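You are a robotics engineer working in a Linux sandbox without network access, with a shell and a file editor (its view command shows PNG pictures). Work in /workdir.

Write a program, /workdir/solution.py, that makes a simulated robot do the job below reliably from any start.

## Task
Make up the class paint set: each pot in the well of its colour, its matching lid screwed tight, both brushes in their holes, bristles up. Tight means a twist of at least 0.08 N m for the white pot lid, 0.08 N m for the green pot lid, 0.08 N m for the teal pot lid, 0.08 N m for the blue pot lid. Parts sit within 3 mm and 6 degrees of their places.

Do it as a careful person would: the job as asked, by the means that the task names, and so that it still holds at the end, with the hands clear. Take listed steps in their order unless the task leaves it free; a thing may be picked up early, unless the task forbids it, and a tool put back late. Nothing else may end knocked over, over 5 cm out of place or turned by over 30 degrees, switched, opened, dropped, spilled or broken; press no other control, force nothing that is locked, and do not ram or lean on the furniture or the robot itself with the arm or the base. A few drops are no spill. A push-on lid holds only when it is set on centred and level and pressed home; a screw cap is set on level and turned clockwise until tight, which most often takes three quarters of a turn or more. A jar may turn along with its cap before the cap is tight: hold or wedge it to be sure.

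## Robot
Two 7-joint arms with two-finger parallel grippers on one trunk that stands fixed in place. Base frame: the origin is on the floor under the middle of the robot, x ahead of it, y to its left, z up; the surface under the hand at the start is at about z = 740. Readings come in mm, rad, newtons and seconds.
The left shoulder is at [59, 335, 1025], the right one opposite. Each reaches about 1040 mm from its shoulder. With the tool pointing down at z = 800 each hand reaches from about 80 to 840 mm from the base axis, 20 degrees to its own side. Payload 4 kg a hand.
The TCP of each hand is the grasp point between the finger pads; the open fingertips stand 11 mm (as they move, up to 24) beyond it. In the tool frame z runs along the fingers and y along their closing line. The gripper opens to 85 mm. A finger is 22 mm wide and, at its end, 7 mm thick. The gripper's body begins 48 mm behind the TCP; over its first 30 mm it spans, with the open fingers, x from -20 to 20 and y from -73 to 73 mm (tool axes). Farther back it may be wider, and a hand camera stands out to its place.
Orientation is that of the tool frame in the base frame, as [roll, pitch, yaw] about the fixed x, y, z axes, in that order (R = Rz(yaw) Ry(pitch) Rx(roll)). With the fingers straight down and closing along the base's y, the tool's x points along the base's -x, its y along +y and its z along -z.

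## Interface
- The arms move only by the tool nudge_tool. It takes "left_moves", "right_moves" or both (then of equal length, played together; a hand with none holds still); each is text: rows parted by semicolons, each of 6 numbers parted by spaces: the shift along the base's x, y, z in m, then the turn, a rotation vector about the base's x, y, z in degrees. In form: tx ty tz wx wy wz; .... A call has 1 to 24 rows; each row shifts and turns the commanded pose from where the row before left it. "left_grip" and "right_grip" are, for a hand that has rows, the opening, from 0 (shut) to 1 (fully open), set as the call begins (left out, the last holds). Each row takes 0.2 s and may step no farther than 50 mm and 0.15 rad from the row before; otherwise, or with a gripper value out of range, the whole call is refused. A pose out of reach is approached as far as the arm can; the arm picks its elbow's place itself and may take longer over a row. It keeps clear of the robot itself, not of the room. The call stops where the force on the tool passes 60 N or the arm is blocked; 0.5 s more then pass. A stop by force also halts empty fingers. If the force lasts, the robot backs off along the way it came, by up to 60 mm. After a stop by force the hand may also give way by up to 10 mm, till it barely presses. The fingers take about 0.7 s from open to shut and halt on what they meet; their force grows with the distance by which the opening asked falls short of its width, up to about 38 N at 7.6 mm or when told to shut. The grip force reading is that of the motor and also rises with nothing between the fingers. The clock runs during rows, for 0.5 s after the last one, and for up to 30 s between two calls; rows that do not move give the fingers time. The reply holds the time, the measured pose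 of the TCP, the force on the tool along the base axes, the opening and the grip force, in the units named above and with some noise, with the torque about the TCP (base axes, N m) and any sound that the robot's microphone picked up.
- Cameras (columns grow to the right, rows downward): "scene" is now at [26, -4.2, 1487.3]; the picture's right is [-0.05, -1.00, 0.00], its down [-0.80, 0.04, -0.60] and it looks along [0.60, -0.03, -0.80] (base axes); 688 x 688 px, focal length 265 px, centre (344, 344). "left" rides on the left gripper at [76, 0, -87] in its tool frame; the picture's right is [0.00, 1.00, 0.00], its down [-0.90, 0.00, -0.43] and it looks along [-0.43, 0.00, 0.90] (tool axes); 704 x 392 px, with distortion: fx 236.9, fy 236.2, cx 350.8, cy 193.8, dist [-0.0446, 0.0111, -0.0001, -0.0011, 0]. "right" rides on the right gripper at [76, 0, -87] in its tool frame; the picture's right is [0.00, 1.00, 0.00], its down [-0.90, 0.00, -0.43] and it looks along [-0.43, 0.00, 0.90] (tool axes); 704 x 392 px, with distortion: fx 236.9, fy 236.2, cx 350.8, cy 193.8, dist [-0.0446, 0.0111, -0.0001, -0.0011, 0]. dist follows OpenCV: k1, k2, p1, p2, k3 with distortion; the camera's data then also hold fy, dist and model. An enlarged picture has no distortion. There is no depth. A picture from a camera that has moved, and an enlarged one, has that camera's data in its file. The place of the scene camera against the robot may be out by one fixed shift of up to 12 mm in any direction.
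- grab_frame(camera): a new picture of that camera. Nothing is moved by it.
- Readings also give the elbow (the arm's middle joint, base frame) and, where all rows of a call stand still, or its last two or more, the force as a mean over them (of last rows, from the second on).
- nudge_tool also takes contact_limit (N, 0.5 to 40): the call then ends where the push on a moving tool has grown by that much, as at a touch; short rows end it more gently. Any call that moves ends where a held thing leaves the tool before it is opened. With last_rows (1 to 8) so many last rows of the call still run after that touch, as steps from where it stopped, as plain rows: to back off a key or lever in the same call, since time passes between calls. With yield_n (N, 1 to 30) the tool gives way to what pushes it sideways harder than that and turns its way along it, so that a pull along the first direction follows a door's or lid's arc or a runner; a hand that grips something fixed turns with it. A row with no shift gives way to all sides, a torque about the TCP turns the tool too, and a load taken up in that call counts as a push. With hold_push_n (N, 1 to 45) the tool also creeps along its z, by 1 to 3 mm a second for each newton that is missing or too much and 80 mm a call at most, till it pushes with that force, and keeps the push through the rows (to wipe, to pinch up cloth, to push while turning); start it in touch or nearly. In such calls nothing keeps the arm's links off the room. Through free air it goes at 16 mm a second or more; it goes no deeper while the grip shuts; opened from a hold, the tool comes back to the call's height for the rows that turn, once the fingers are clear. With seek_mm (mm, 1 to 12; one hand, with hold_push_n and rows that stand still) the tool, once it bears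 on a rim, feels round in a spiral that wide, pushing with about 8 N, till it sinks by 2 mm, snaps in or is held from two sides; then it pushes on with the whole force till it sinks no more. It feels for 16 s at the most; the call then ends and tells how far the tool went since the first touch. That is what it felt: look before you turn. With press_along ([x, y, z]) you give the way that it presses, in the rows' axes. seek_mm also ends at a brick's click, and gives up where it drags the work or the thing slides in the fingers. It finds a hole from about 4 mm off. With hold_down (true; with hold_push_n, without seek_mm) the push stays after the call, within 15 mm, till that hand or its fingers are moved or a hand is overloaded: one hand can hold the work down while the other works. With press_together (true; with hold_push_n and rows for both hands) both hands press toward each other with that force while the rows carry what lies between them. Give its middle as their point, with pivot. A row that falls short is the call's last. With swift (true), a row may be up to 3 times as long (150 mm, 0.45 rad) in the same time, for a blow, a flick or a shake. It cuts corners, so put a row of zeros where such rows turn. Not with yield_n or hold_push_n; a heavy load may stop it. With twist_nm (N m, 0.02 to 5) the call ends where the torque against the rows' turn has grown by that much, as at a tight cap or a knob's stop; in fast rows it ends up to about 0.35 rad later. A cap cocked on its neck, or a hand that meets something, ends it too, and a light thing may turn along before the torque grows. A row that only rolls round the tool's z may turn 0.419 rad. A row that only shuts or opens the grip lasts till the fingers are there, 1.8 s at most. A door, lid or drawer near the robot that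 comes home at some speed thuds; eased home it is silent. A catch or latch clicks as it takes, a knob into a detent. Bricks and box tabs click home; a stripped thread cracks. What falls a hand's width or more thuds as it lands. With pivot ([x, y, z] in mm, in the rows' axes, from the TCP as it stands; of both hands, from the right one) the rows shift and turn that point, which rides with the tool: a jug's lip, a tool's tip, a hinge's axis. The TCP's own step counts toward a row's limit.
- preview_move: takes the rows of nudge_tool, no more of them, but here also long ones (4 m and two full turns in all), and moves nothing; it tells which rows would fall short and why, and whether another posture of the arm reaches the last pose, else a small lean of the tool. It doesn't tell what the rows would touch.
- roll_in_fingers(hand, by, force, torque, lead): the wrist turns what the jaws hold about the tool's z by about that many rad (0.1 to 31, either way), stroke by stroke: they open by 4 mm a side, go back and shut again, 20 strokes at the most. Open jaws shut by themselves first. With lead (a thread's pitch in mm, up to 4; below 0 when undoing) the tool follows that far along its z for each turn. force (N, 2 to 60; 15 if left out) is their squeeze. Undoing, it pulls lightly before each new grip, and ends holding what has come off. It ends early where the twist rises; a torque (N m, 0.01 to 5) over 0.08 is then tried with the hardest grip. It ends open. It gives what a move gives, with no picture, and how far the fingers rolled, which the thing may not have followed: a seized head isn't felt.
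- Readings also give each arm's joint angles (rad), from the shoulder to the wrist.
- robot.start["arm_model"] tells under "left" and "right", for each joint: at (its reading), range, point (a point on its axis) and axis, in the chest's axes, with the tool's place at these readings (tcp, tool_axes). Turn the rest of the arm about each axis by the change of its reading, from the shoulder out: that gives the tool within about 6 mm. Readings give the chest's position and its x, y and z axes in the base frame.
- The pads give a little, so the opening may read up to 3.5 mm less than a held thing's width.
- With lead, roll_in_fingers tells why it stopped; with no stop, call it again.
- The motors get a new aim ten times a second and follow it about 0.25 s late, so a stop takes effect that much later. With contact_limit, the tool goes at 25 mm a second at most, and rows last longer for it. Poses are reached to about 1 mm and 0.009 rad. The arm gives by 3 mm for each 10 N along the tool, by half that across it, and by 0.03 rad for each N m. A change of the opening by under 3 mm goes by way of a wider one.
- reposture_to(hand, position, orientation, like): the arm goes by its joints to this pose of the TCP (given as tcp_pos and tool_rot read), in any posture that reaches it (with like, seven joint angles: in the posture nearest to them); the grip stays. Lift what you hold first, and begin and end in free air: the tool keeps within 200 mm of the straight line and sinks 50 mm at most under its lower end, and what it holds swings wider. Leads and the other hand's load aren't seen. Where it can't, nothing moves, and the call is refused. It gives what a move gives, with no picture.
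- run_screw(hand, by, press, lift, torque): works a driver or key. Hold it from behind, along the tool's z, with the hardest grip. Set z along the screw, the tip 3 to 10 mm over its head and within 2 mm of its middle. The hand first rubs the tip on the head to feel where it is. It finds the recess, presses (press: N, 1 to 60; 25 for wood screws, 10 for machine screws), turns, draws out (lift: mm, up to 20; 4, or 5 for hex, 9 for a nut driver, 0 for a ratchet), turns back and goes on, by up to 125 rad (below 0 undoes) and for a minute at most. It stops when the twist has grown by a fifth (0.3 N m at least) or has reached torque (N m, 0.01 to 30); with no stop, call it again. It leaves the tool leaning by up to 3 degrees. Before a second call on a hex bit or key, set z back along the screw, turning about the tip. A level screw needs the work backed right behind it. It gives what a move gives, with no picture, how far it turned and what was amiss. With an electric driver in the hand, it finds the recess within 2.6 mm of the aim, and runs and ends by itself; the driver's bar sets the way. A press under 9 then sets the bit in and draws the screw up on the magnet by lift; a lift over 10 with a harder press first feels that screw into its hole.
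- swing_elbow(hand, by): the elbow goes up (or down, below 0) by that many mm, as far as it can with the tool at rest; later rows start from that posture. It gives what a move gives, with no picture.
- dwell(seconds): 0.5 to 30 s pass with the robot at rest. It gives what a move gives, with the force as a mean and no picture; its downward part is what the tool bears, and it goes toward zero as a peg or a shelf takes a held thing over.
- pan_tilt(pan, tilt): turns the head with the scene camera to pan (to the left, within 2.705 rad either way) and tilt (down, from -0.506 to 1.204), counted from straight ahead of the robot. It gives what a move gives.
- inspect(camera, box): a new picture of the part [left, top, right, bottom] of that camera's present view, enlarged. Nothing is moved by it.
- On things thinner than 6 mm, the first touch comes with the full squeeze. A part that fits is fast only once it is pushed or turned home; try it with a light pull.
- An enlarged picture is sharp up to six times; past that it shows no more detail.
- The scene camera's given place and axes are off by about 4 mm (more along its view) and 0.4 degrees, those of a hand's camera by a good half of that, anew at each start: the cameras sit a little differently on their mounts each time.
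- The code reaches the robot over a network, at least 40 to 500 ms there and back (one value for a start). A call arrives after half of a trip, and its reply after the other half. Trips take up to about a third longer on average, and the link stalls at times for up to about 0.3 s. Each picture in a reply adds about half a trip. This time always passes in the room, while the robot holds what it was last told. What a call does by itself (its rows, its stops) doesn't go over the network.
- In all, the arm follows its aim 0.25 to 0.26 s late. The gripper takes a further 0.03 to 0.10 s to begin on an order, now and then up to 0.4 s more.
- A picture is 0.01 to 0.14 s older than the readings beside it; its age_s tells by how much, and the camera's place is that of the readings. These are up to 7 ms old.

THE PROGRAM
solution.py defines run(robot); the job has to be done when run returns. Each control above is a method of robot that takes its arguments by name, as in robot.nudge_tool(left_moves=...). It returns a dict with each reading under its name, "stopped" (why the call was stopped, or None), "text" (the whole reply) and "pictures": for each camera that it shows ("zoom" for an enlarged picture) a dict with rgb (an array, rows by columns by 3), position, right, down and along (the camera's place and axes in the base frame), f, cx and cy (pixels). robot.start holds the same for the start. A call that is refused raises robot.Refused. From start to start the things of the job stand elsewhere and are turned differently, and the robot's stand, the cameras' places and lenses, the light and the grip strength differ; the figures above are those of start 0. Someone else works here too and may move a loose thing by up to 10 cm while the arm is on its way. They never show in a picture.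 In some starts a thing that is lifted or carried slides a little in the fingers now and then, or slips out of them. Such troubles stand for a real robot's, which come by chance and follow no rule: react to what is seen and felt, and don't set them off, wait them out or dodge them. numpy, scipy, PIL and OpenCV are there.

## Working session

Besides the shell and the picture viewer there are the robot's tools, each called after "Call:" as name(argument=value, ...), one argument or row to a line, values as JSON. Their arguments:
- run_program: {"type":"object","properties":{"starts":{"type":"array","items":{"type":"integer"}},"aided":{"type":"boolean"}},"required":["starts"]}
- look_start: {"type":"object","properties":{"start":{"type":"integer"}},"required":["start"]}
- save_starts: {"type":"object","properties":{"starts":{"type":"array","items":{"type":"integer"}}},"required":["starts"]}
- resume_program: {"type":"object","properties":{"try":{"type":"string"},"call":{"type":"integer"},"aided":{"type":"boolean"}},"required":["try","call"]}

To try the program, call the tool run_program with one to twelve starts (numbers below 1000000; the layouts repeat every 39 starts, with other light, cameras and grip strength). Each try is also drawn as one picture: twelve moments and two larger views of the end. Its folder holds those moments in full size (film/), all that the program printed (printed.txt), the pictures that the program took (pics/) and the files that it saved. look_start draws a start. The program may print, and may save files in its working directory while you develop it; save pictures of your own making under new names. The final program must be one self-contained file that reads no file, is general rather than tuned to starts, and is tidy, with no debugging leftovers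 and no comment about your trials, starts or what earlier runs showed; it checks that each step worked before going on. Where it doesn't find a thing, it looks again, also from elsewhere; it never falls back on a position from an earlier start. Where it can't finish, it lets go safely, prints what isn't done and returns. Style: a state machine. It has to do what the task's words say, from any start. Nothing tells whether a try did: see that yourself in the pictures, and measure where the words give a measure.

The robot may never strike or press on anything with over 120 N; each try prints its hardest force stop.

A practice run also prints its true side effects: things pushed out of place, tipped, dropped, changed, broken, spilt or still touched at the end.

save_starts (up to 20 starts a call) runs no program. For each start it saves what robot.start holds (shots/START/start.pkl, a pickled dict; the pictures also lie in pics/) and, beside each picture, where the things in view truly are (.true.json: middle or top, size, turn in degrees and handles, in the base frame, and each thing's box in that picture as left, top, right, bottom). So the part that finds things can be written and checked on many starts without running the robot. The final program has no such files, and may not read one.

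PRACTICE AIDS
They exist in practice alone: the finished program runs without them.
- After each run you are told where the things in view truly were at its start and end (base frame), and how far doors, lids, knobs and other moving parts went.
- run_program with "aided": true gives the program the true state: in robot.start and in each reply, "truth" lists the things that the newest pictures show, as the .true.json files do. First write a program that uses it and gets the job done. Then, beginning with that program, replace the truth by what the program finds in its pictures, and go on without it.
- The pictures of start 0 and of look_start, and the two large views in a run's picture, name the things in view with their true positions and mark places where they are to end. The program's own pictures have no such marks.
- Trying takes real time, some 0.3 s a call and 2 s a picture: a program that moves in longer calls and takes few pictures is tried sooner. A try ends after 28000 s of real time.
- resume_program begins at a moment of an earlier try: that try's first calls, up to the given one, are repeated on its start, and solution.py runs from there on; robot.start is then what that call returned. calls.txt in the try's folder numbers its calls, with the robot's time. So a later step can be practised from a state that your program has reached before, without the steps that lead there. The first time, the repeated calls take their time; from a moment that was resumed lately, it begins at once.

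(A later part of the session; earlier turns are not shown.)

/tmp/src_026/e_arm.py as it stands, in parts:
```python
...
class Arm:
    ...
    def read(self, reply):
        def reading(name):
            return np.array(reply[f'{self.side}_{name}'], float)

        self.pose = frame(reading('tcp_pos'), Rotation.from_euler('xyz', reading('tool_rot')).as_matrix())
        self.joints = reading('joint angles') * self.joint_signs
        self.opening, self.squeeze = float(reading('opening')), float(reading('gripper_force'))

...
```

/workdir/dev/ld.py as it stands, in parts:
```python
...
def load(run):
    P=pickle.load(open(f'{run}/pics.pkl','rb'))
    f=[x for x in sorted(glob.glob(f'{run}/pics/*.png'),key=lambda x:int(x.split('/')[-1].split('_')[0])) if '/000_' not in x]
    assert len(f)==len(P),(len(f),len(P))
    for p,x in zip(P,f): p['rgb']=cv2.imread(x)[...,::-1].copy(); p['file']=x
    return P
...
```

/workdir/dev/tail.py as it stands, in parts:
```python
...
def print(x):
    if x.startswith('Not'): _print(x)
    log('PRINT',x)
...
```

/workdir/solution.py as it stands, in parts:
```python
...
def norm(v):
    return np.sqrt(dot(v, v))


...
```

```bash
cd /workdir && sed -n 1330,1760p solution.py
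```

```text
            costs = self.awkwardness(arm, hold, poses)
            costs += [self.crowding(hold, pose) if cost < best[0] else 0 for pose, cost in zip(poses, costs)]
            for steps, first in itertools.product((3, 5, 7, 10), range(len(poses))):
                index = (first + np.arange(steps + 1)) % len(poses)
                cost = costs[index].max() + 4 / steps + 0.2 * arm.is_parked
                best = (cost, arm, poses[index]) if cost < best[0] else best
        if best[1] is None:
            raise Mishap('no hand has room to turn it')
        return best[1:]


# -------------------------------------------------------------------------- the state machine

SNUG_TWIST, PROOF_TWIST = 0.14, 0.2
MAX_TRIES, MAX_CARRIES, MAX_MISHAPS = 20, 6, 60
LOCAL = np.array([10, 10, 1, 1e-5, 1e-5, 0.3])


class Job:
    """Each state does one step, checks it, and gives the next state. A mishap leads to recover."""

    def __init__(self, robot):
        self.robot, self.head = robot, Camera(robot, 'scene')
        self.arms = [Arm(robot, side) for side in ('left', 'right')]
        self.world = self.key = self.arm = self.hold = self.grip = self.last_grip = self.goal = None
        self.thread_bites, self.tight, self.in_the_way, self.shunned = {}, set(), set(), []
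        self.tries, self.carries, self.mishaps, self.full_squeeze = Counter(), 0, 0, 0.0

    def run(self):
        state = self.set_up
        while state:
            try:
                state = state()
            except (Mishap, self.robot.Refused) as mishap:
                print(f'{state.__name__}, {name_of(self.key)}: {mishap}')
                self.mishaps += 1
                state = self.recover if self.mishaps < MAX_MISHAPS else self.finish

    # ---- states

    def set_up(self):
        """Finds the holder and the boards, and sets all three cameras right by them."""
        cameras = [self.head] + [arm.camera for arm in self.arms]
        for camera in cameras:
            camera.error = np.zeros(6)
        view = self.overview()
        world = World(view, self.hand_views)
        holder, views = world.holder, [view]
        for arm, roll in itertools.product(self.arms, (-1.4, 0, 1.4)):
            self.travel(arm, viewpoint(arm, holder.centre, 65 * roll, roll))
            views.append(arm.look(holder.centre, 170).around(holder.centre, 190))
        nearby = holder.centre + grid(range(-32, 33, 2), range(-32, 33, 2), [0])
        change = fit_slab(HOLDER, views[2], nearby, holder.pose[None, :3, :3]).pose @ inverse(holder.pose)
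        for slab in world.slabs:
            slab.pose = change @ slab.pose
        self.head.error = twist_between(np.eye(4), inverse(view.mount) @ change @ view.mount)
        refine(world.slabs, views, slack=SLIDING, reaches=(8, 5, 3, 1.5, 1.2, 1.2), cameras=cameras)
        if min(evidence(holder, [each]).edges for each in views) < 0.55:
            raise Mishap('the cameras disagree about the holder')
        world.backdrop = Backdrop(view, world.slabs)
        self.world = world
        return self.survey

    def survey(self):
        """Looks over the table and chooses the next part: pots, then lids, then brushes."""
        self.world.update(self.overview(), self.part if self.grip is not None else None)
        if self.grip is not None:
            return self.carry
        parts = self.world.parts
        unseen = [key for key in PARTS if key not in parts and self.tries[key] < 3]
        due = unseen or [key for key in self.in_the_way if self.tries[key] < MAX_TRIES] or self.due()
        if not due:
            return self.finish
        heights = {key: part.skin[:, 2].max() for key, part in parts.items()}
        self.key = min(due, key=lambda key: (self.tries[key] // 3, -heights.get(key, 0)))
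        return self.measure if self.key in parts else self.search

    def search(self):
        """Looks for a missing part with the hand cameras, from places all over the table."""
        self.tries[self.key] += 3
        if self.tries[self.key] > MAX_TRIES / 2:
            self.world.ghosts.clear()
        middle = np.mean([slab.centre for slab in self.world.slabs], 0)
        for place in middle + grid([0], np.linspace(-400, 400, 5), [0])[::-1 if self.key in POTS else 1]:
            for view in self.hand_views(place):
                self.world.seek(view)
                if self.key in self.world.parts:
                    return self.measure if self.key in self.due() else self.survey
        raise Mishap('it is nowhere to be seen')

    def measure(self):
        """Takes a close look at the part, and tells from it what is left to do with it."""
        self.tries[self.key] += 1
        self.measure_part()
        if self.part.shape is LID:
            if self.thread_bites.get(self.key, self.world.is_set_on(self.part)):
                return self.screw
        elif self.world.is_seated(self.key):
            return self.survey
        self.world.settle(self.part)
        return self.pick if self.tries[self.key] <= MAX_TRIES else self.survey

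    def pick(self):
        part = self.part
        _, choice = self.planner().picking(part.pose)
        if choice is None:
            return self.make_room
        arm, self.hold, pose = choice
        self.shunned.append((arm, pose))
        planned = part.pose
        self.approach(arm, pose)
        grip = inverse(squeezed(inverse(arm.pose) @ part.pose, inverse(pose) @ planned))
        arm.set_grip(0)
        self.check_width()
        self.grip, self.last_grip, self.carries, self.full_squeeze = grip, grip, 0, arm.squeeze
        self.shunned.pop()
        arm.move(shifted(arm.aim, (HOVER[part.shape] + 7) * UP), pace=9)
        return self.carry

    def make_room(self):
        """No grip clears the things round the part. A loose neighbour goes first, or else the part is dragged."""
        gaps = {key: norm(level(other.centre - self.part.centre)) for key, other in self.world.parts.items()
                if key != self.key and not self.world.is_seated(key)}
        self.in_the_way = {key for key, gap in gaps.items() if gap == min(130, *gaps.values())}
        return self.survey if self.in_the_way and self.tries[self.key] % 3 else self.drag

    def drag(self):
        """Draws the part a little way into the open, with the shut fingertips pressing lightly on its top."""
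        if self.part.skin[:, 2].min() > TABLE_Z + 4:
            raise Mishap('no grip clears the things round it, and what it rests on would be dragged along')
        arm, pose, shift = self.planner().dragging()
        self.hold = FINGERTIPS
        self.shunned.append((arm, pose))
        pose = self.approach(arm, shifted(pose, 18 * UP)) @ pose
        arm.set_grip(0)
        if not arm.feel(shifted(pose, -10 * UP), 2.5, pace=2):
            raise Mishap('the fingertips do not meet it')
        arm.send(steps_along(arm.aim, [shifted(arm.aim, shift)], 3), hold_push_n=4, press_along=[0, 0, -1])
        arm.move(shifted(arm.pose, 20 * UP), pace=9)
        self.forget_part()
        self.let_go()
        return self.survey

    def carry(self):
        """Sees how the part sits in the fingers, and takes it to its seat or to a resting place."""
        self.carries += 1
        self.measure_grip()
        if self.carries > 2 * MAX_CARRIES or not self.is_on_the_pads():
            return self.abandon
        self.goal = self.planner().destination(self.arm, self.hold, self.grip)
        if self.goal is None:
            return self.abandon
        pose = self.goal.pose @ self.grip
        self.shunned.append((self.arm, pose))
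        self.travel(self.arm, shifted(pose, (self.goal.entry + HOVER[self.part.shape]) * UP))
        self.shunned.pop()
        return self.insert if self.goal.entry else self.put_down

    def put_down(self):
        if self.measure_grip():
            return self.carry
        pose = self.goal.pose @ self.grip
        pose = shifted(pose, UP * max(TABLE_Z - outward(pose, self.hold.sweep)[:, 2].min(), 0))
        self.arm.feel(shifted(pose, -4 * UP), 2.5, pace=1.5)
        if self.height_over(pose) > 6:
            self.shunned.append((self.arm, pose))
            raise Mishap('something is in its way')
        return self.release

    def insert(self):
        """Lowers the part into its seat. If it keeps landing on the rim, feels for the way in.

        A lid is never lifted off the neck again: its thread may have caught, and would lift the pot.
        """
        arm, entry, is_lid = self.arm, self.goal.entry, self.part.shape is LID
        for attempt in range(4):
            if self.measure_grip():
                return self.carry
            pose = self.measure_holder() @ self.goal.pose @ self.grip
            arm.move(shifted(pose, (entry + 12) * UP))
            arm.move(shifted(pose, (entry + 5) * UP))
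            arm.feel(shifted(pose, -4 * UP), 3, pace=2)
            self.check_width()
            is_on_rim = abs(self.height_over(pose) - entry) < min(3, entry / 2)
            if is_on_rim and (attempt or is_lid):
                arm.send([np.zeros(6)] * 4, seek_mm=3, hold_push_n=6, press_along=[0, 0, -1])
            if abs(self.height_over(pose)) <= entry / 2 or (is_on_rim and is_lid):
                return self.release
            arm.move(shifted(arm.pose, (entry + 18 - self.height_over(pose)) * UP), pace=9)
        self.shunned.append((arm, pose))
        self.carries += MAX_CARRIES // 2
        raise Mishap('it does not go in')

    def release(self):
        self.check_width()
        self.part.pose, self.grip = self.goal.pose, None
        self.in_the_way.discard(self.key)
        self.thread_bites.pop(self.key, None)
        self.let_go()
        return self.survey

    def screw(self):
        """Turns the lid stroke by stroke, following the thread down, till the twist rises."""
        arm, stroke = self.planner().stroke()
        self.hold = HOLDS[LID][0]
        self.shunned.append((arm, stroke[0]))
        stroke = self.approach(arm, stroke[0]) @ stroke
        turned, angles = 0.0, np.arange(len(stroke)) * 2 * np.pi / len(SPINS[LID])
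        while turned < 25:
            sunk = np.minimum(THREAD_LEAD * (turned + angles) / (2 * np.pi), self.thread_left())
            path = [shifted(pose, -depth * UP) for pose, depth in zip(stroke, sunk)]
            arm.set_grip(self.hold.width - 4 if turned < 12 else 0)
            self.check_width()
            if arm.twist(steps_along(arm.aim, path[1:], 40), SNUG_TWIST):
                arm.set_grip(0)
                if arm.twist([twist_between(arm.aim, spun(arm.aim, self.part.centre, -0.02))] * 14, PROOF_TWIST):
                    self.thread_bites[self.key] = True
                    self.let_go()
                    return self.check_lid
            reached = np.argmin([norm(turn_between(arm.pose, pose)) for pose in path])
            turned += max(angles[reached], 1)
            arm.set_grip(self.hold.width + PLAY)
            arm.move(*shifted(stroke[reached::-1], -sunk[reached] * UP))
        self.thread_bites[self.key] = False
        raise Mishap('it does not get tight')

    def check_lid(self):
        """A lid that resists turning is tight only if it sits level at the end of its thread."""
        self.measure_part()
        if not self.world.is_seated(self.key) or self.thread_left() > THREAD_TRAVEL / 2:
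            raise Mishap('it is not down on its thread')
        self.tight.add(self.key)
        self.shunned.pop()
        return self.survey

    def abandon(self):
        """Sets the part down just as it is held, on a free place."""
        place, = self.world.free_places(self.part, 1)
        self.travel(self.arm, self.arm.facing_out(place + 190 * UP))
        self.arm.feel(self.arm.facing_out(place), 2.5, pace=2)
        self.forget_part()
        self.let_go(3 * PLAY)
        return self.survey

    def recover(self):
        """Gets the hand clear, keeping hold of what it still holds."""
        if self.grip is not None:
            self.arm.set_grip(0)
            if not self.is_gripping():
                self.forget_part()
        if self.grip is None and self.hold and self.arm.pose[2, 3] < SAFE_Z - 50:
            self.let_go()
        return self.survey if self.world else self.set_up

    def finish(self):
        """Sets down what is still held, takes the hands clear and tells what is not done."""
        steps = [self.arm.park, self.abandon] if self.grip is not None else []
        for step in steps + [arm.park for arm in self.arms]:
            with contextlib.suppress(Mishap, self.robot.Refused):
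                step()
        for key in PARTS:
            if not (self.world and self.is_done(key)):
                print(f'Not done: {name_of(key)}')

    # ---- steps that the states share

    @property
    def part(self):
        return self.world.parts[self.key]

    def is_done(self, key):
        return self.world.is_seated(key) and (key not in LIDS or key in self.tight)

    def due(self):
        """The parts of the first step of the job that can still be worked on."""
        lids = [lid for pot, lid in zip(POTS, LIDS) if self.is_done(pot)]
        steps = [[key for key in keys if not self.is_done(key) and self.tries[key] < MAX_TRIES]
                 for keys in (POTS, lids, BRUSHES)]
        return next((keys for keys in steps if keys), [])

    def planner(self):
        has_seat = self.key not in LIDS or self.is_done((POT, self.part.colour))
        has_hope = self.grip is None or self.carries <= MAX_CARRIES
        return Planner(self.world, self.arms, self.part, self.shunned, has_seat and has_hope)

    def nearest_arm(self, point):
        return min(self.arms, key=lambda arm: norm(point - arm.shoulder) + 110 * arm.is_parked)

    def overview(self):
        for arm in self.arms:
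            arm.park()
        return mosaic([self.head.zoom(self.head.wide.mount, np.array([590, y, TABLE_Z]), 280)
                       for y in (0, 400, -400)])

    def hand_views(self, place):
        """Views of the table round a place, taken one by one as they are asked for."""
        arm = self.nearest_arm(place) if self.grip is None else self.arm
        for way in (100 * X, -100 * X):
            self.travel(arm, viewpoint(arm, place + way, 0))
            yield mosaic([arm.look(place + way, 200)])

    def travel(self, arm, goal):
        """Takes a hand to a pose over everything between; with a load, no higher than need be."""
        for other in self.arms:
            if other is not arm:
                other.park()
        self.arm, path = arm, arm.path_to(goal, SAFE_Z)
        if self.grip is not None:
            points = np.vstack([self.hold.sweep[::3], inward(self.grip, self.part.shape.skin)])
            for height in range(800, 1061, 20):
                path = arm.path_to(goal, height)
                crossing = itertools.accumulate(steps_along(path[1], path[2:-2], 15), twisted, initial=path[1])
                if all(self.world.gaps(outward(pose, points) - sag * UP, 1, self.part).min() > 14
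                       for pose in crossing for sag in (0, HOVER[self.part.shape] - 16)):
                    break
        if not arm.can_follow(path):
            raise Mishap('the arm cannot get there')
        arm.move(*path, pace=40 if self.grip is None else 30)

    def approach(self, arm, pose):
        """Brings the open fingers round the part, after a last look. Gives the correction made."""
        self.travel(arm, backed_off(pose, self.hold.standoff))
        part, opening = self.part, self.hold.width + PLAY
        seen = self.world.refit(part, arm.look(part.centre, part.shape.radius + 15).around(part.centre, 80))
        if seen is None or norm(seen.centre - part.centre) > 5:
            self.forget_part()
            raise Mishap('it has moved')
        change = frame(seen.centre - part.centre)
        part.pose, pose = change @ part.pose, change @ pose
        arm.move(backed_off(pose, self.hold.standoff), opening=opening)
        for _ in range(2):
            has_met = arm.feel(pose, 4)
            if norm((arm.pose - pose)[:3, 3]) < 2:
                break
            if has_met:
                raise Mishap('the hand met something')
        return change

    def let_go(self, play=PLAY):
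        hold, self.hold = self.hold, None
        self.arm.set_grip(hold.width + play)
        self.arm.move(backed_off(self.arm.pose, hold.standoff), pace=12)

    def forget_part(self):
        del self.world.parts[self.key]
        self.grip = None

    def is_gripping(self):
        return abs(self.arm.opening - self.hold.width) < 4

    def check_width(self):
        if not self.is_gripping():
            raise Mishap('it is not in the fingers')

    def thread_left(self):
        """How far the lid has yet to sink."""
        seat, = self.world.seats(self.part)
        return np.clip(self.part.centre[2] - seat.pose[2, 3] + THREAD_TRAVEL, 0, THREAD_TRAVEL)

    def height_over(self, pose):
        return self.arm.pose[2, 3] - pose[2, 3]

    def measure_part(self):
        """Finds the part's exact pose from two sides."""
        part, views = self.part, []
        arm = self.nearest_arm(part.centre)
        for aside in np.sign(arm.shoulder[1]) * np.array([80, -80]) + 25 * ((self.tries[self.key] % 3) - 1):
            self.travel(arm, viewpoint(arm, part.centre, aside))
            views.append(arm.look(part.centre, part.shape.radius + 35))
        ticks = range(-16, 17, 2)
        seen = locate(part, views, solids_of(self.world.others(part)), grid(ticks, ticks, ticks))
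        if seen.evidence.edges < 0.5:
            self.forget_part()
            self.world.seek(mosaic([arm.look(part.centre, 200)]))
            if self.key not in self.world.parts or norm(self.part.centre - part.centre) < 10:
                self.world.parts.pop(self.key, None)
                self.world.ghosts += [part] * (part.colour == 'white')
            raise Mishap('it is not where it seemed to be')
        part.pose = seen.pose

    def measure_grip(self):
        """Sees how the part sits in the fingers, and tells whether it has slid or swung in them."""
        self.check_width()
        arm, part = self.arm, self.part
        centre, radius = outward(arm.pose, inverse(self.grip)[:3, 3]), part.shape.radius + 20
        views = [arm.look(centre, radius), self.head.zoom(self.head.wide.mount, centre, radius)]
        for view, count in zip(views, (9, None)):
            view.mount, view.blinds = inverse(arm.pose) @ view.mount, tool_solids(arm.opening)[:count]
        held = locate_held(part.at(inverse(self.last_grip)), views)
        self.grip, part.pose, part.evidence = inverse(held.pose), arm.pose @ held.pose, held.evidence
        if norm(held.skin - inward(self.last_grip, part.shape.skin)).max() < 2.8 and self.is_on_the_pads():
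            return False
        self.last_grip = self.grip
        return True

    def is_on_the_pads(self):
        """A part that slips toward the palm lets the fingertips fold, and the squeeze falls."""
        return self.part.evidence.edges > 0.38 and self.arm.squeeze > 0.6 * self.full_squeeze

    def measure_holder(self):
        """The change from where the holder is thought to be to where this hand's camera sees it."""
        holder = self.world.holder
        place = np.r_[self.goal.pose[:2, 3], TABLE_Z + 28]
        view, seen = self.arm.look(place, 110).around(place, 150), holder.at(holder.pose)
        solids = solids_of(self.world.others(holder))
        refine([seen], [view], solids, LOCAL)
        if evidence(seen, [view], solids).edges < 0.5:
            raise Mishap('the holder has moved')
        return seen.pose @ inverse(holder.pose)


def name_of(key):
    return f'{key[1]} {key[0].name}' if key else 'the table'


def squeezed(pose, planned):
    """The pose of a part in the tool's frame, once the pads have centred it and set it straight."""
    return twisted(planned, twist_between(planned, pose) * (1, 0, 1, 0, 1, 0))


def viewpoint(arm, point, aside, roll=0.0):
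    """A pose above everything from which the hand's camera sees a point, this far from its side."""
    out = unit(level(point - arm.shoulder))
    position = level(point + aside * np.cross(UP, out) - 50 * out) + SAFE_Z * UP
    return arm.within_reach(arm.facing_out(position, -roll))


def run(robot):
    Job(robot).run()
```

```bash
cd /workdir && cat > /tmp/chk027.py <<'EOF'
import numpy as np
D={114:((542,70,7),[(445,45),(510,53),(576,62),(641,70)],[(602,121),(471,105)]),
115:((592,6,-99),[(595,106),(585,40),(575,-25),(565,-90)],[(625,-67),(646,64)]),
116:((598,20,-90),[(586,119),(586,53),(586,-13),(586,-79)],[(641,-47),(642,85)]),
117:((598,-80,-90),[(586,19),(586,-47),(586,-113),(586,-179)],[(642,-14),(642,-146)]),
118:((534,12,166),[(633,0),(569,16),(505,32),(441,48)],[(459,-14),(588,-47)]),
119:((589,-6,-92),[(580,94),(578,28),(576,-38),(574,-104)],[(634,60),(630,-72)]),
120:((598,70,-90),[(586,169),(586,103),(586,37),(586,-29)],[(642,4),(642,136)]),
121:((556,62,12),[(463,29),(527,43),(591,57),(656,72)],[(482,91),(611,119)]),
122:((552,44,-5),[(452,41),(518,35),(583,29),(649,23)],[(621,81),(489,94)]),
123:((655,53,-88),[(640,152),(642,86),(644,20),(646,-46)],[(697,120),(701,-11)]),
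124:((520,-3,149),[(612,-43),(555,-9),(498,24),(441,58)],[(441,-7),(554,-74)]),
125:((475,53,156),[(571,23),(510,50),(450,77),(390,104)],[(517,-15),(398,39)])}
for s,(h,p,b) in D.items():
    a=np.radians(h[2]);R=np.array([[np.cos(a),-np.sin(a)],[np.sin(a),np.cos(a)]])
    P=(np.array(p)-h[:2])@R-[(x,-12) for x in(-99,-33,33,99)]
    B=(np.array(b)-h[:2])@R;B=B[B[:,0].argsort()]-[(-66,44),(66,44)]
    print(s,np.linalg.norm(P,axis=1).round(1),np.linalg.norm(B,axis=1).round(1))
EOF
python /tmp/chk027.py; grep -n -i "twist" runs/027_start114/calls.txt | cut -c1-200 | head -8; tail -3 runs/027_start114/calls.txt | cut -c1-250; ls runs/027_start114/pics | tail -8; ls runs/027_start114/film; cmp solution.py runs/027_start114/solution.py && echo "same file"
```

```text
114 [1.  1.3 0.2 0.7] [0.6 0.7]
115 [0.7 0.6 0.3 0.4] [0.4 0.9]
116 [0. 0. 0. 0.] [1.  1.4]
117 [0. 0. 0. 0.] [0. 0.]
118 [0.3 0.3 0.4 0.4] [0.7 0.8]
119 [0.8 0.6 0.6 0.7] [2.  1.6]
120 [0. 0. 0. 0.] [0. 0.]
121 [1.5 0.9 0.3 1.3] [0.4 0.5]
122 [0.5 0.1 0.8 0.7] [1.2 1.2]
123 [0.7 0.5 0.4 0.6] [0.6 0.5]
124 [1.2 0.9 0.3 0.4] [0.7 0.4]
125 [1.  0.5 0.5 0.6] [1.  1.4]
622 946.5 s inspect
623 946.7 s inspect
624 946.8 s inspect
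663_zoom.json
663_zoom.png
674_zoom.json
674_zoom.png
675_zoom.json
675_zoom.png
676_zoom.json
676_zoom.png
00_0s.png
01_40s.png
02_67s.png
03_122s.png
04_173s.png
05_220s.png
06_305s.png
07_383s.png
08_531s.png
09_735s.png
10_818s.png
11_947s.png
same file
```

```bash
cd /workdir && cat > /tmp/mont027.py <<'EOF'
import numpy as np, glob, json, cv2
exec(open('/tmp/chk027.py').read().split('for s,')[0])
tiles=[]
for s,(h,p,b) in D.items():
    fs=sorted(glob.glob(f'runs/027_start{s}/pics/*_zoom.png'),key=lambda f:int(f.split('/')[-1].split('_')[0]))
    f=fs[-3]; c=json.load(open(f[:-3]+'json')); im=cv2.imread(f)
    d=np.array([h[0],h[1],815.])-c['position']; z=d@c['along']
    u,v=c['cx']+c['f']*(d@c['right'])/z,c['cy']+c['f']*(d@c['down'])/z; r=int(c['f']*185/z)
    t=cv2.resize(cv2.getRectSubPix(im,(2*r,2*r),(u,v)),(400,400),interpolation=cv2.INTER_AREA)
    cv2.putText(t,str(s),(5,22),0,.8,(0,0,255),2); tiles.append(t)
cv2.imwrite('/tmp/end027.png',np.vstack([np.hstack(tiles[i:i+4]) for i in(0,4,8)]))
EOF
python /tmp/mont027.py
```

```text
(no output)
```

View /tmp/end027.png

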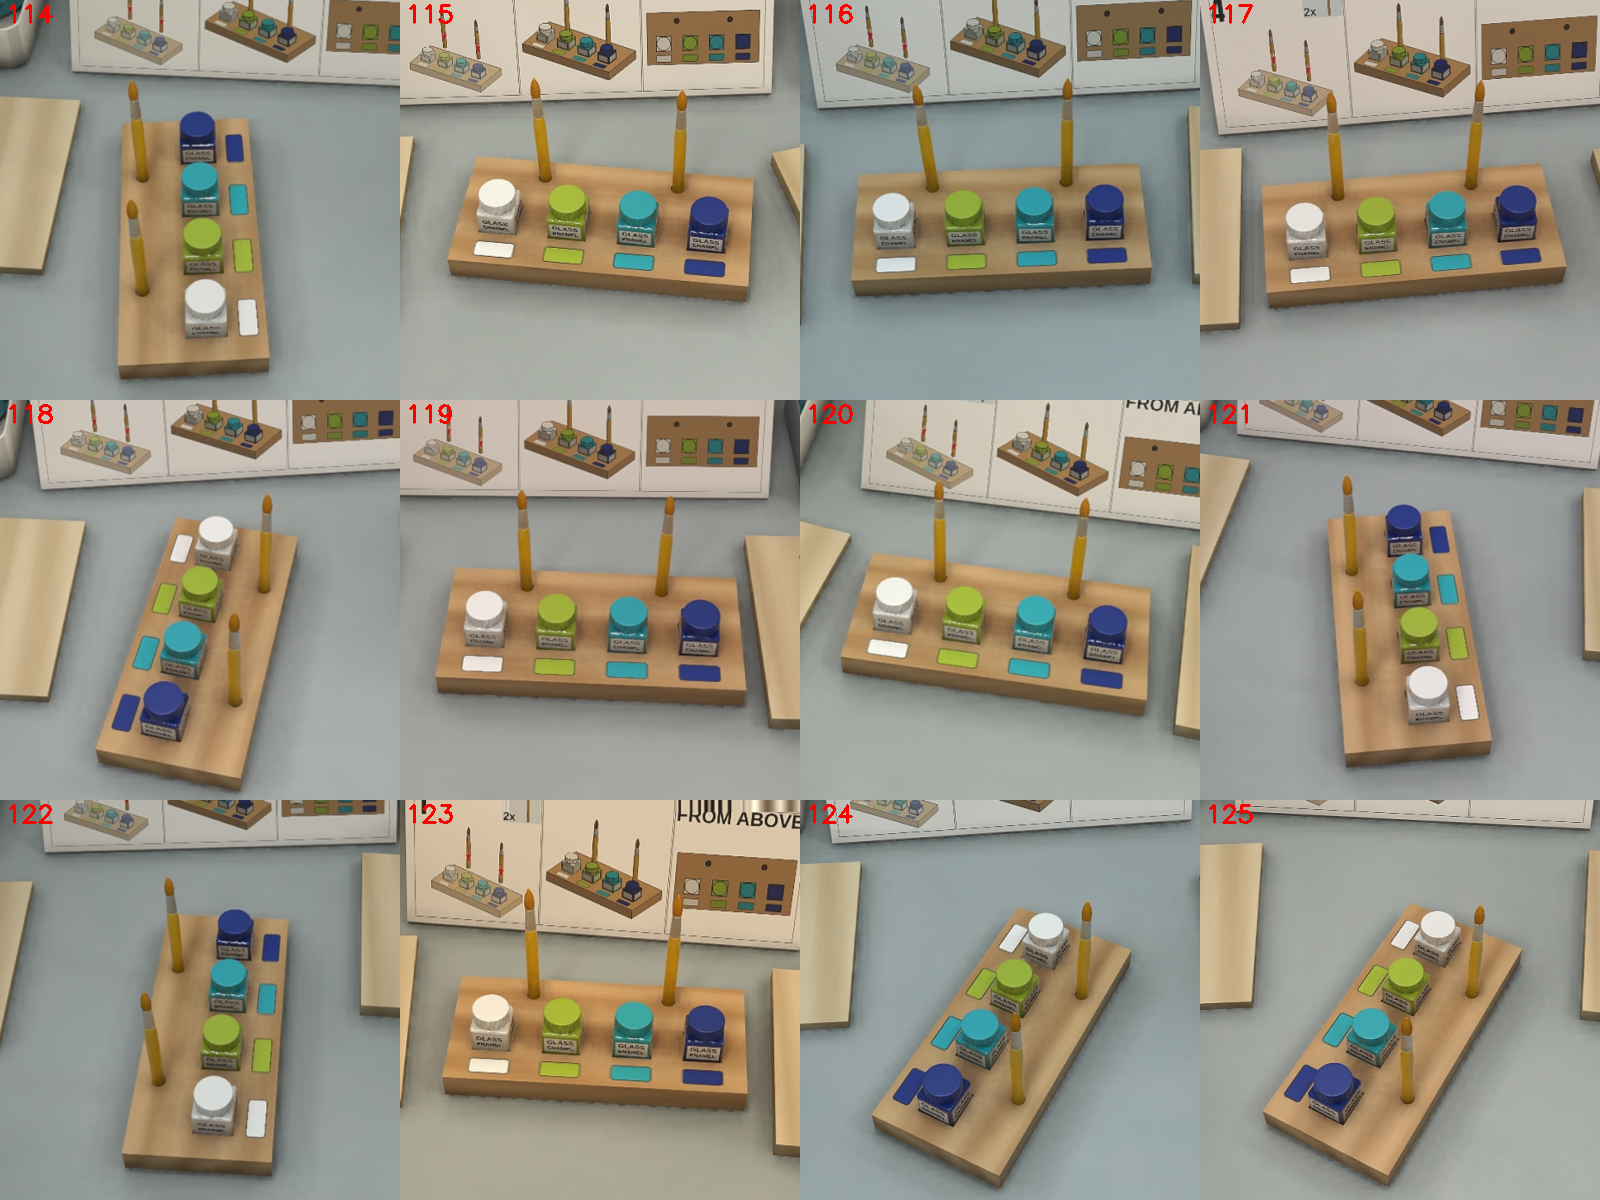

